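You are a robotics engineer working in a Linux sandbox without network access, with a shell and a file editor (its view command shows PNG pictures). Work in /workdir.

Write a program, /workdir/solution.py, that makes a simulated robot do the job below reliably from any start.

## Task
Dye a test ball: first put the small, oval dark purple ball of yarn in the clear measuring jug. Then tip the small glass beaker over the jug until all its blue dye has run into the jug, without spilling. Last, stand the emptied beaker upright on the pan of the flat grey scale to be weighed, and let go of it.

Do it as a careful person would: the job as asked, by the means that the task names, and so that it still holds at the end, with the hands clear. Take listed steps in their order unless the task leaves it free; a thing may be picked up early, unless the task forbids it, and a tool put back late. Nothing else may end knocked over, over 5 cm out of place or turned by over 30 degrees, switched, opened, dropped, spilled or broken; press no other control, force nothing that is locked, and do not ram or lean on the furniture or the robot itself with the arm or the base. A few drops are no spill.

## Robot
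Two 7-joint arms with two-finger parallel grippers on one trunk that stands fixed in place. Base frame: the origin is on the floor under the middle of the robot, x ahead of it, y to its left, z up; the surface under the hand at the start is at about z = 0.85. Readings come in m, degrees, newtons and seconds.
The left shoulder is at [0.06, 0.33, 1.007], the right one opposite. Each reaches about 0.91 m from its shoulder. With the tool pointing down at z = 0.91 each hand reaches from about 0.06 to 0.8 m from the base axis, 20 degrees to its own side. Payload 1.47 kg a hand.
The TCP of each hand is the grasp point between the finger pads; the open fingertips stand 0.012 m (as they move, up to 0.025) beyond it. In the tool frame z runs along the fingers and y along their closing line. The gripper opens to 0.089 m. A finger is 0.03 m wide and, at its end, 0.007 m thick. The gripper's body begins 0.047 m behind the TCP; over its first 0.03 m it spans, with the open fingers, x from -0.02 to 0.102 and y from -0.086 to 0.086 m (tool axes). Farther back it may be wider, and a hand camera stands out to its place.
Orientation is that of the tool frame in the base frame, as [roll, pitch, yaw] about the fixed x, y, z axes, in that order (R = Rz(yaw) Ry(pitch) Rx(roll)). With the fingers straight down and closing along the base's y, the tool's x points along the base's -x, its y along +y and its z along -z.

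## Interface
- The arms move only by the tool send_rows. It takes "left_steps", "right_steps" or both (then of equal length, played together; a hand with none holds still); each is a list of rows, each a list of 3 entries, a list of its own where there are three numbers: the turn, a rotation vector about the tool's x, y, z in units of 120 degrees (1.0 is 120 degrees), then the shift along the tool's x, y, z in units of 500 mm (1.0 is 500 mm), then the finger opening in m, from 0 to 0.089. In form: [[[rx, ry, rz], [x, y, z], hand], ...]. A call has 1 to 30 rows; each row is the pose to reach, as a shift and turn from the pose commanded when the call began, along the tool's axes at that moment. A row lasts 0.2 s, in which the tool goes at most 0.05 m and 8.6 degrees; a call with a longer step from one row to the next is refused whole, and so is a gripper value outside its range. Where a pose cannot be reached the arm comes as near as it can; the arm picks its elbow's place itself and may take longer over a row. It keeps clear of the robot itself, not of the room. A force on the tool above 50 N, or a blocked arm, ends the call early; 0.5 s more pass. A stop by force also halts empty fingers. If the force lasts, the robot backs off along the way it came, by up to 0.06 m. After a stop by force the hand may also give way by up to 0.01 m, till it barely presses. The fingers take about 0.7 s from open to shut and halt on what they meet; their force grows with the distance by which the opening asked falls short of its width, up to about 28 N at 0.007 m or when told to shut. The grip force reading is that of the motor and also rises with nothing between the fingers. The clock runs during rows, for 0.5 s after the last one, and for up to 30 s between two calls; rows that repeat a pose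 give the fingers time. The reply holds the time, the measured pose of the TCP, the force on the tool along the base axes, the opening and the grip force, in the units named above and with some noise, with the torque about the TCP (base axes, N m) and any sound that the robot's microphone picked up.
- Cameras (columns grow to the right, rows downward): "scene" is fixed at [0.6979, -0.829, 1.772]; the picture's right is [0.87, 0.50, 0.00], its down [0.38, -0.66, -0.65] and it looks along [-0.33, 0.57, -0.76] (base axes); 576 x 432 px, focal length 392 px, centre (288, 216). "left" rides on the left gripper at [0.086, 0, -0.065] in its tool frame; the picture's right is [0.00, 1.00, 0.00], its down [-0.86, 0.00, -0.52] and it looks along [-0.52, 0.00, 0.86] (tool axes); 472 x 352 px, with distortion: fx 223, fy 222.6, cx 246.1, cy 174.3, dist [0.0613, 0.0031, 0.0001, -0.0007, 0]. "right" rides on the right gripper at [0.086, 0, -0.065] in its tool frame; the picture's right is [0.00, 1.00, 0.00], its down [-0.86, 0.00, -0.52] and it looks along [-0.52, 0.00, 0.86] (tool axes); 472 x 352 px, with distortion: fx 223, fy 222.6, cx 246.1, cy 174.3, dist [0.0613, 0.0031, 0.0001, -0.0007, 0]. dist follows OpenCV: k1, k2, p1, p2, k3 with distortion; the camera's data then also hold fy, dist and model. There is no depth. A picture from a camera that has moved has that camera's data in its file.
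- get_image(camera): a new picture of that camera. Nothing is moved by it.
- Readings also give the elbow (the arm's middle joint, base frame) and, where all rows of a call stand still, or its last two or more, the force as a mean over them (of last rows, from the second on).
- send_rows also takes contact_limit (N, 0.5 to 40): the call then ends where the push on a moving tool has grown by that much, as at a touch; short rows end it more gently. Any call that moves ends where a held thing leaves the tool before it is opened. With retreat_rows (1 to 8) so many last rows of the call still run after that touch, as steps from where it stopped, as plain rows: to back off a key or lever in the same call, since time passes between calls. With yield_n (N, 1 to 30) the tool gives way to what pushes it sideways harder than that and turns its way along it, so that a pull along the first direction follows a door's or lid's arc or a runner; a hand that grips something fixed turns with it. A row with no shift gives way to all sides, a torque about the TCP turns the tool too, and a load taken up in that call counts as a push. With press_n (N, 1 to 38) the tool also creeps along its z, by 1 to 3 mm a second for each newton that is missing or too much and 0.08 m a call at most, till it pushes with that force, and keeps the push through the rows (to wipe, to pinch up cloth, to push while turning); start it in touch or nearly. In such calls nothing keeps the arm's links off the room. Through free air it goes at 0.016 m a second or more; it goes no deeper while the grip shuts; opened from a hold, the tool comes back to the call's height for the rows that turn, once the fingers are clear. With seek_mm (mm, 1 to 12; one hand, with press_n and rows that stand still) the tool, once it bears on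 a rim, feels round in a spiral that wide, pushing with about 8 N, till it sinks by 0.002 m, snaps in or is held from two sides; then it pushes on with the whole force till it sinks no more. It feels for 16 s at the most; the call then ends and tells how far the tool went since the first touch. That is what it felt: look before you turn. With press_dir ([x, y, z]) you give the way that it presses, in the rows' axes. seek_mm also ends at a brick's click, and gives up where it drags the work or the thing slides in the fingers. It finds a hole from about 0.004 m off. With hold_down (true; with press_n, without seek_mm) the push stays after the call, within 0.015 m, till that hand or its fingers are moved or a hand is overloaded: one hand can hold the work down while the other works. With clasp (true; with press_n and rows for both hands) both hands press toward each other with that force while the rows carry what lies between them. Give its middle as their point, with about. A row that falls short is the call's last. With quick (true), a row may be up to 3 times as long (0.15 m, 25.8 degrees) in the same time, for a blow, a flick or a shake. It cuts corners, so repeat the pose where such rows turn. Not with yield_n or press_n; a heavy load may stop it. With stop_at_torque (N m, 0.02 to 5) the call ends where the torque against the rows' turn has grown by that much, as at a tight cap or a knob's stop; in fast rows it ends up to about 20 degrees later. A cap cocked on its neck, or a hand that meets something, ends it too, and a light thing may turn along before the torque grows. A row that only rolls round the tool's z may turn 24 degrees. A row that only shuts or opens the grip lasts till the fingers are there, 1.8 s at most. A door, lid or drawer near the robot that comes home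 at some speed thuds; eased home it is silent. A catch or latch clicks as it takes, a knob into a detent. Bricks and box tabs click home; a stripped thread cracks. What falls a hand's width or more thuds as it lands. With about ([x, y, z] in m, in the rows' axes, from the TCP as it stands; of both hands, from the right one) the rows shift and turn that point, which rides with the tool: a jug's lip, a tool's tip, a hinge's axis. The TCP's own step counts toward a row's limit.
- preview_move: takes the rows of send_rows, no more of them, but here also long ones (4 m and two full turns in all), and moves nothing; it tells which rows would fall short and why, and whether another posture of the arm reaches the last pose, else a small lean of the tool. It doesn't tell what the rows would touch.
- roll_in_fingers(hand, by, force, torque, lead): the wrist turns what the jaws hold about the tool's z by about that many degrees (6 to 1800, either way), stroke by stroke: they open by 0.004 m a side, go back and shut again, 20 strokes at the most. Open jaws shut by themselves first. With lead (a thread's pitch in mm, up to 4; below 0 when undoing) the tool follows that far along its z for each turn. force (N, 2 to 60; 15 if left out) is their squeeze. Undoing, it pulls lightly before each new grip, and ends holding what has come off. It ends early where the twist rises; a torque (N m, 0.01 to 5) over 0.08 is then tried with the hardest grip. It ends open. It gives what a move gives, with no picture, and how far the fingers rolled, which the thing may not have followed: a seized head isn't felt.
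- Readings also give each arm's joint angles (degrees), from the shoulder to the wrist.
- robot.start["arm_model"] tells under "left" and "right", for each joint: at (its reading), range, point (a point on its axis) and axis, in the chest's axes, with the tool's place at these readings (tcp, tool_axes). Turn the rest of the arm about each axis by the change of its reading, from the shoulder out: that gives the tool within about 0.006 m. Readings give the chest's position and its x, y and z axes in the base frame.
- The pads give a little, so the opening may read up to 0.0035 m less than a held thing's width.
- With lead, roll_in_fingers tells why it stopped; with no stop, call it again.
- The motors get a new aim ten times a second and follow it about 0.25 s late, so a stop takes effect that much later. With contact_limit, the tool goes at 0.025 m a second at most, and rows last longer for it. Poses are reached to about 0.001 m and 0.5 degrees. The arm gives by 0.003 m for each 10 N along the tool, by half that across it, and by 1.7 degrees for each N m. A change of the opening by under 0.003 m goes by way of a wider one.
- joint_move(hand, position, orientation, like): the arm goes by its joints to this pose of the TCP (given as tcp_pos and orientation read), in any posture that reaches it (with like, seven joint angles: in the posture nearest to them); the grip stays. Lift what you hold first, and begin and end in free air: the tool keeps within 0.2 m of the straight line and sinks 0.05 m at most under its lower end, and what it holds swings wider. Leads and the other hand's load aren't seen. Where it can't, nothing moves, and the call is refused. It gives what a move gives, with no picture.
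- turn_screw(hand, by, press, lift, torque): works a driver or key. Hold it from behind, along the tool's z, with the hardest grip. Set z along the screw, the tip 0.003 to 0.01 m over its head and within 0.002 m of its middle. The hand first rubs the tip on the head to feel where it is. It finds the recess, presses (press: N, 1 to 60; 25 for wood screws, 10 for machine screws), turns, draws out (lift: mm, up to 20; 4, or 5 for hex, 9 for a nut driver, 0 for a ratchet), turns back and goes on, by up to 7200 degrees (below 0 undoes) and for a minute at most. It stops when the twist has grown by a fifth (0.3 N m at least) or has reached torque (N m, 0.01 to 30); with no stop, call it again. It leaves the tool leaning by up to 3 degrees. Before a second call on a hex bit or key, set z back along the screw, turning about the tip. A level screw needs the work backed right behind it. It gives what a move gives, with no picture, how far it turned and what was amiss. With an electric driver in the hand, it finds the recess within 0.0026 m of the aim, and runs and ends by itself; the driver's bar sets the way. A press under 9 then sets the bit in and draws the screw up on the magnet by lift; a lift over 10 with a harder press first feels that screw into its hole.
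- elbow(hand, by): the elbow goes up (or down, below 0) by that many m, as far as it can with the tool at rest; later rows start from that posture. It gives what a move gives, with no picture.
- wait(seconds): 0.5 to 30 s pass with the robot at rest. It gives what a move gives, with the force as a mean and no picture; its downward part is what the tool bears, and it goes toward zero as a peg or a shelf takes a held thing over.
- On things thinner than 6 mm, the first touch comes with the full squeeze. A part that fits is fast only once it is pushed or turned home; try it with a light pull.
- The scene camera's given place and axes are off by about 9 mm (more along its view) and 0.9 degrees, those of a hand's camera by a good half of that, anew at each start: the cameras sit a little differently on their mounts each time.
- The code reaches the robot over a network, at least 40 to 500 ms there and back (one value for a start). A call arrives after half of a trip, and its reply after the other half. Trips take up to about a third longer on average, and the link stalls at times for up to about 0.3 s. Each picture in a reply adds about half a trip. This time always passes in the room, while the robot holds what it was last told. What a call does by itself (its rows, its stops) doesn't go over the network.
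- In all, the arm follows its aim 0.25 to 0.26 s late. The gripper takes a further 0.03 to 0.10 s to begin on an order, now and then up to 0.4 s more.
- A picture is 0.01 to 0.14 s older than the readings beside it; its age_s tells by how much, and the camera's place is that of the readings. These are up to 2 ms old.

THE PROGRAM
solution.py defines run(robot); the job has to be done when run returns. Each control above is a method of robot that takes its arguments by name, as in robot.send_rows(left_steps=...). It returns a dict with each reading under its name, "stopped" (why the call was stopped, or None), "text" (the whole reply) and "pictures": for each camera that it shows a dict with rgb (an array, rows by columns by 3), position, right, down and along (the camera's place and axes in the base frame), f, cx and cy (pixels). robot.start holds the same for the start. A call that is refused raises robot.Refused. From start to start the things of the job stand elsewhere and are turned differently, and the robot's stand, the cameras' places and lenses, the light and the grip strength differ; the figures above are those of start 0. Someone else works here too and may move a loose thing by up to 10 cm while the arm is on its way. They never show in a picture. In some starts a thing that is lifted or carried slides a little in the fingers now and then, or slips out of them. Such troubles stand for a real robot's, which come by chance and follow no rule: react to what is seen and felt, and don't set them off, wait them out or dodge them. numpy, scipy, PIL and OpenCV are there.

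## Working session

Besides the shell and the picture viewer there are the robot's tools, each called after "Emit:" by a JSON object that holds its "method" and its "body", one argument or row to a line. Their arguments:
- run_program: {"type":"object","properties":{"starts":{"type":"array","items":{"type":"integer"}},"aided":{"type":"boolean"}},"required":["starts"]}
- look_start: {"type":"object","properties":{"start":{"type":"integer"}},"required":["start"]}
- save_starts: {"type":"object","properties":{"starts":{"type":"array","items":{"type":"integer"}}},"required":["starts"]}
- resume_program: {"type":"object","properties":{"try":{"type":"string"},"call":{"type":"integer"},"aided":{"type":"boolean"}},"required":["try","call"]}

Start 0 reads:
t: 0.0
left_tcp_pos: [0.32, -0.0109, 1.2712]
left_orientation: [-180.0, 0.0, 180.0]
left_force: [-1.0, 0.4, -0.2]
left_wrist_torque: [-0.03, 0.03, 0.01]
left_grip_width: 0.0887
left_finger_force: 0.0
left_joint angles: [37.1, 6.4, 18.2, 56.8, -2.3, 117.2, -125.8]
left_elbow: [0.1176, 0.2653, 1.2939]
right_tcp_pos: [0.2356, -0.2169, 1.3194]
right_orientation: [180.0, 0.0, 180.0]
right_force: [0.5, -0.2, 0.1]
right_wrist_torque: [-0.01, -0.02, -0.03]
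right_grip_width: 0.0889
right_finger_force: 0.0
right_joint angles: [57.8, -28.1, -10.9, 78.2, -6.6, 129.3, -136.0]
right_elbow: [0.019, -0.4107, 1.2934]
chest position: [-0.0002, -0.0001, 1.0071]
chest axes: [[1.0, -0.0002, 0.0], [0.0002, 1.0, 0.0], [0.0, 0.0, 1.0]]
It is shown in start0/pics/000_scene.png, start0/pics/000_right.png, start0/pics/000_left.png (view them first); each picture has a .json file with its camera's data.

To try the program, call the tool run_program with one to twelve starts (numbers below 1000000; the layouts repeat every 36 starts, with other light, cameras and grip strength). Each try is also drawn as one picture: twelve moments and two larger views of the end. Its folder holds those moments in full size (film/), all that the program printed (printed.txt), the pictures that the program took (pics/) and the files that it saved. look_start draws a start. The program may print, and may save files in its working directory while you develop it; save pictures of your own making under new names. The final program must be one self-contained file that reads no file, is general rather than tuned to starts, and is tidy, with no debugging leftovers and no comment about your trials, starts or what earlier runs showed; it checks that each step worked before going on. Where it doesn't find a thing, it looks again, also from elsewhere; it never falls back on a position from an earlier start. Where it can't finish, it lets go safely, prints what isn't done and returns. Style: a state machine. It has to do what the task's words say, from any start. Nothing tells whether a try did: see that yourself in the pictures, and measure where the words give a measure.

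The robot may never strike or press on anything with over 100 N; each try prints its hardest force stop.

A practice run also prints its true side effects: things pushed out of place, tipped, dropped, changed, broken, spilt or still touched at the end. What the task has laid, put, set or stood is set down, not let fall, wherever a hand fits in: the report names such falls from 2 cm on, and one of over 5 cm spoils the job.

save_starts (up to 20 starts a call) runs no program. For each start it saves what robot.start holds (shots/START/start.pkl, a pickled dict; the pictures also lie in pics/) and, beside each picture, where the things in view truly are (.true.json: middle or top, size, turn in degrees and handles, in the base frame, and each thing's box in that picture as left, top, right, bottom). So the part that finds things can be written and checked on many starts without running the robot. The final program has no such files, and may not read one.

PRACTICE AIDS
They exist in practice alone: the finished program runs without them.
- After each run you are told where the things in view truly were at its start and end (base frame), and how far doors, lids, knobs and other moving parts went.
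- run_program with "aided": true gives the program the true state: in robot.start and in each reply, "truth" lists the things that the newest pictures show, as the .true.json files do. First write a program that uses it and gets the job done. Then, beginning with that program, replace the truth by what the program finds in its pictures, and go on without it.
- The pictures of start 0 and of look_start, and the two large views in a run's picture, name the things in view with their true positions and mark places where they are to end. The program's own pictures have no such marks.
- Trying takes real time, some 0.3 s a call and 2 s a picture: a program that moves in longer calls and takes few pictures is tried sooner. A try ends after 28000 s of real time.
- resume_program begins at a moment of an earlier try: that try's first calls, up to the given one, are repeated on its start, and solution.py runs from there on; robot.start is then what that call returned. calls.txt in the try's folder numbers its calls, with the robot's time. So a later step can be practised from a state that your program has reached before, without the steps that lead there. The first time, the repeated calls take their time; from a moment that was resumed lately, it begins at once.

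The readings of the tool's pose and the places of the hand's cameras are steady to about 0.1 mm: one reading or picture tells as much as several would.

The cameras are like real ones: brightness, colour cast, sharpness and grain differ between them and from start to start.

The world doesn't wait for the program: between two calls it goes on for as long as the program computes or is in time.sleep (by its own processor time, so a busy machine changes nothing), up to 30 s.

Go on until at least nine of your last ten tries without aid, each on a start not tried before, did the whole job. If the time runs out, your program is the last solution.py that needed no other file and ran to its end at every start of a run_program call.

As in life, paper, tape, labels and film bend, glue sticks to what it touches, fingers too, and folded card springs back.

```bash
cd /workdir; ls -laR . | head -50; cat start0/pics/*.json; nproc; free -g; python3 -c "import cv2, numpy, scipy; print(cv2.__version__, numpy.__version__, scipy.__version__)"; pip list 2>/dev/null
```

```text
.:
total 16
drwxr-xr-x  4 agent agent 4096 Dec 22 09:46 .
drwxr-xr-x 22 root  root  4096 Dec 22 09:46 ..
drwxr-xr-x  2 agent agent 4096 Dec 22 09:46 pics
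drwxr-xr-x  3 agent agent 4096 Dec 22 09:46 start0

./pics:
total 8
drwxr-xr-x 2 agent agent 4096 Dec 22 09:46 .
drwxr-xr-x 4 agent agent 4096 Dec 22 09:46 ..

./start0:
total 12
drwxr-xr-x 3 agent agent 4096 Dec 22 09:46 .
drwxr-xr-x 4 agent agent 4096 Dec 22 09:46 ..
drwxr-xr-x 2 agent agent 4096 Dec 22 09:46 pics

./start0/pics:
total 856
drwxr-xr-x 2 agent agent   4096 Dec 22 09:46 .
drwxr-xr-x 3 agent agent   4096 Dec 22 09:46 ..
-rw-r--r-- 1 agent agent    272 Jan  1  1970 000_left.json
-rw-r--r-- 1 agent agent 235796 Jan  1  1970 000_left.png
-rw-r--r-- 1 agent agent    273 Jan  1  1970 000_right.json
-rw-r--r-- 1 agent agent 238749 Jan  1  1970 000_right.png
-rw-r--r-- 1 agent agent    195 Jan  1  1970 000_scene.json
-rw-r--r-- 1 agent agent 376178 Jan  1  1970 000_scene.png
{"position": [0.2335, -0.0108, 1.3358], "right": [0.0009, 1.0, 0.0006], "down": [0.8551, -0.001, 0.5185], "along": [0.5185, 0.0001, -0.8551], "f": 223.0, "cx": 246.1, "cy": 174.3, "fy": 222.6, "dist": [0.0613, 0.0031, 0.0001, -0.0007, 0], "model": "radial", "age_s": 0.08}{"position": [0.1486, -0.2159, 1.3842], "right": [0.0013, 1.0, 0.0001], "down": [0.855, -0.0012, 0.5187], "along": [0.5187, -0.0006, -0.855], "f": 223.0, "cx": 246.1, "cy": 174.3, "fy": 222.6, "dist": [0.0613, 0.0031, 0.0001, -0.0007, 0], "model": "radial", "age_s": 0.079}{"position": [0.6979, -0.829, 1.772], "right": [0.8663, 0.4996, 0.0], "down": [0.3786, -0.6565, -0.6525], "along": [-0.326, 0.5652, -0.7578], "f": 391.7, "cx": 288.0, "cy": 216.0, "age_s": 0.092}2
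               total        used        free      shared  buff/cache   available
Mem:               3           0           3           0           0           3
Swap:              0           0           0
4.12.0 2.3.5 1.16.1
```

View /workdir/start0/pics/000_scene.png

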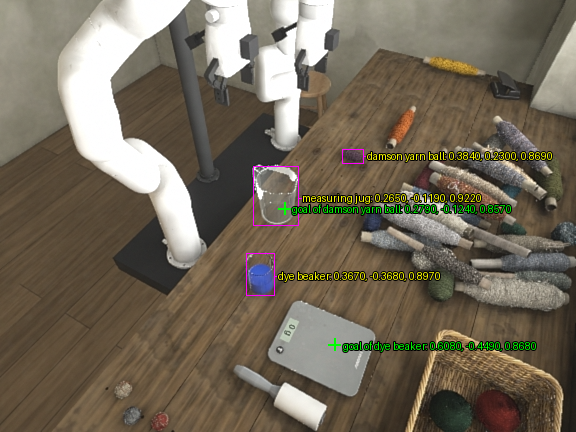

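View /workdir/start0/pics/000_right.png

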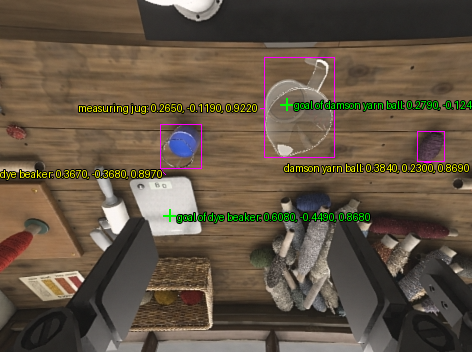

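View /workdir/start0/pics/000_left.png

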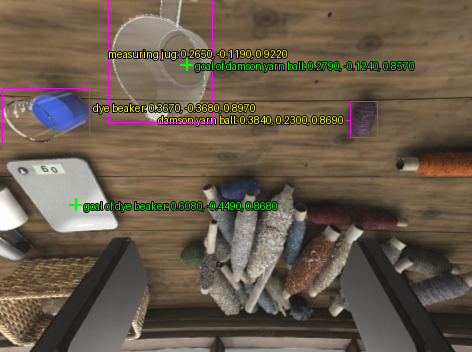

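Emit:
{"method": "save_starts", "body": {
  "starts": [0,1,2,3,4,5,6,7,8,9,10,11,12,13,14,15,16,17,18,19]
}}

```text
shots/0: start.pkl, pics/000_scene.true.json, pics/000_right.true.json, pics/000_left.true.json
shots/1: start.pkl, pics/000_scene.true.json, pics/000_right.true.json, pics/000_left.true.json
shots/2: start.pkl, pics/000_scene.true.json, pics/000_right.true.json, pics/000_left.true.json
shots/3: start.pkl, pics/000_scene.true.json, pics/000_right.true.json, pics/000_left.true.json
shots/4: start.pkl, pics/000_scene.true.json, pics/000_right.true.json, pics/000_left.true.json
shots/5: start.pkl, pics/000_scene.true.json, pics/000_right.true.json, pics/000_left.true.json
shots/6: start.pkl, pics/000_scene.true.json, pics/000_right.true.json, pics/000_left.true.json
shots/7: start.pkl, pics/000_scene.true.json, pics/000_right.true.json, pics/000_left.true.json
shots/8: start.pkl, pics/000_scene.true.json, pics/000_right.true.json, pics/000_left.true.json
shots/9: start.pkl, pics/000_scene.true.json, pics/000_right.true.json, pics/000_left.true.json
shots/10: start.pkl, pics/000_scene.true.json, pics/000_right.true.json, pics/000_left.true.json
shots/11: start.pkl, pics/000_scene.true.json, pics/000_right.true.json, pics/000_left.true.json
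shots/12: start.pkl, pics/000_scene.true.json, pics/000_right.true.json, pics/000_left.true.json
shots/13: start.pkl, pics/000_scene.true.json, pics/000_right.true.json, pics/000_left.true.json
shots/14: start.pkl, pics/000_scene.true.json, pics/000_right.true.json, pics/000_left.true.json
shots/15: start.pkl, pics/000_scene.true.json, pics/000_right.true.json, pics/000_left.true.json
shots/16: start.pkl, pics/000_scene.true.json, pics/000_right.true.json, pics/000_left.true.json
shots/17: start.pkl, pics/000_scene.true.json, pics/000_right.true.json, pics/000_left.true.json
shots/18: start.pkl, pics/000_scene.true.json, pics/000_right.true.json, pics/000_left.true.json
shots/19: start.pkl, pics/000_scene.true.json, pics/000_right.true.json, pics/000_left.true.json
```

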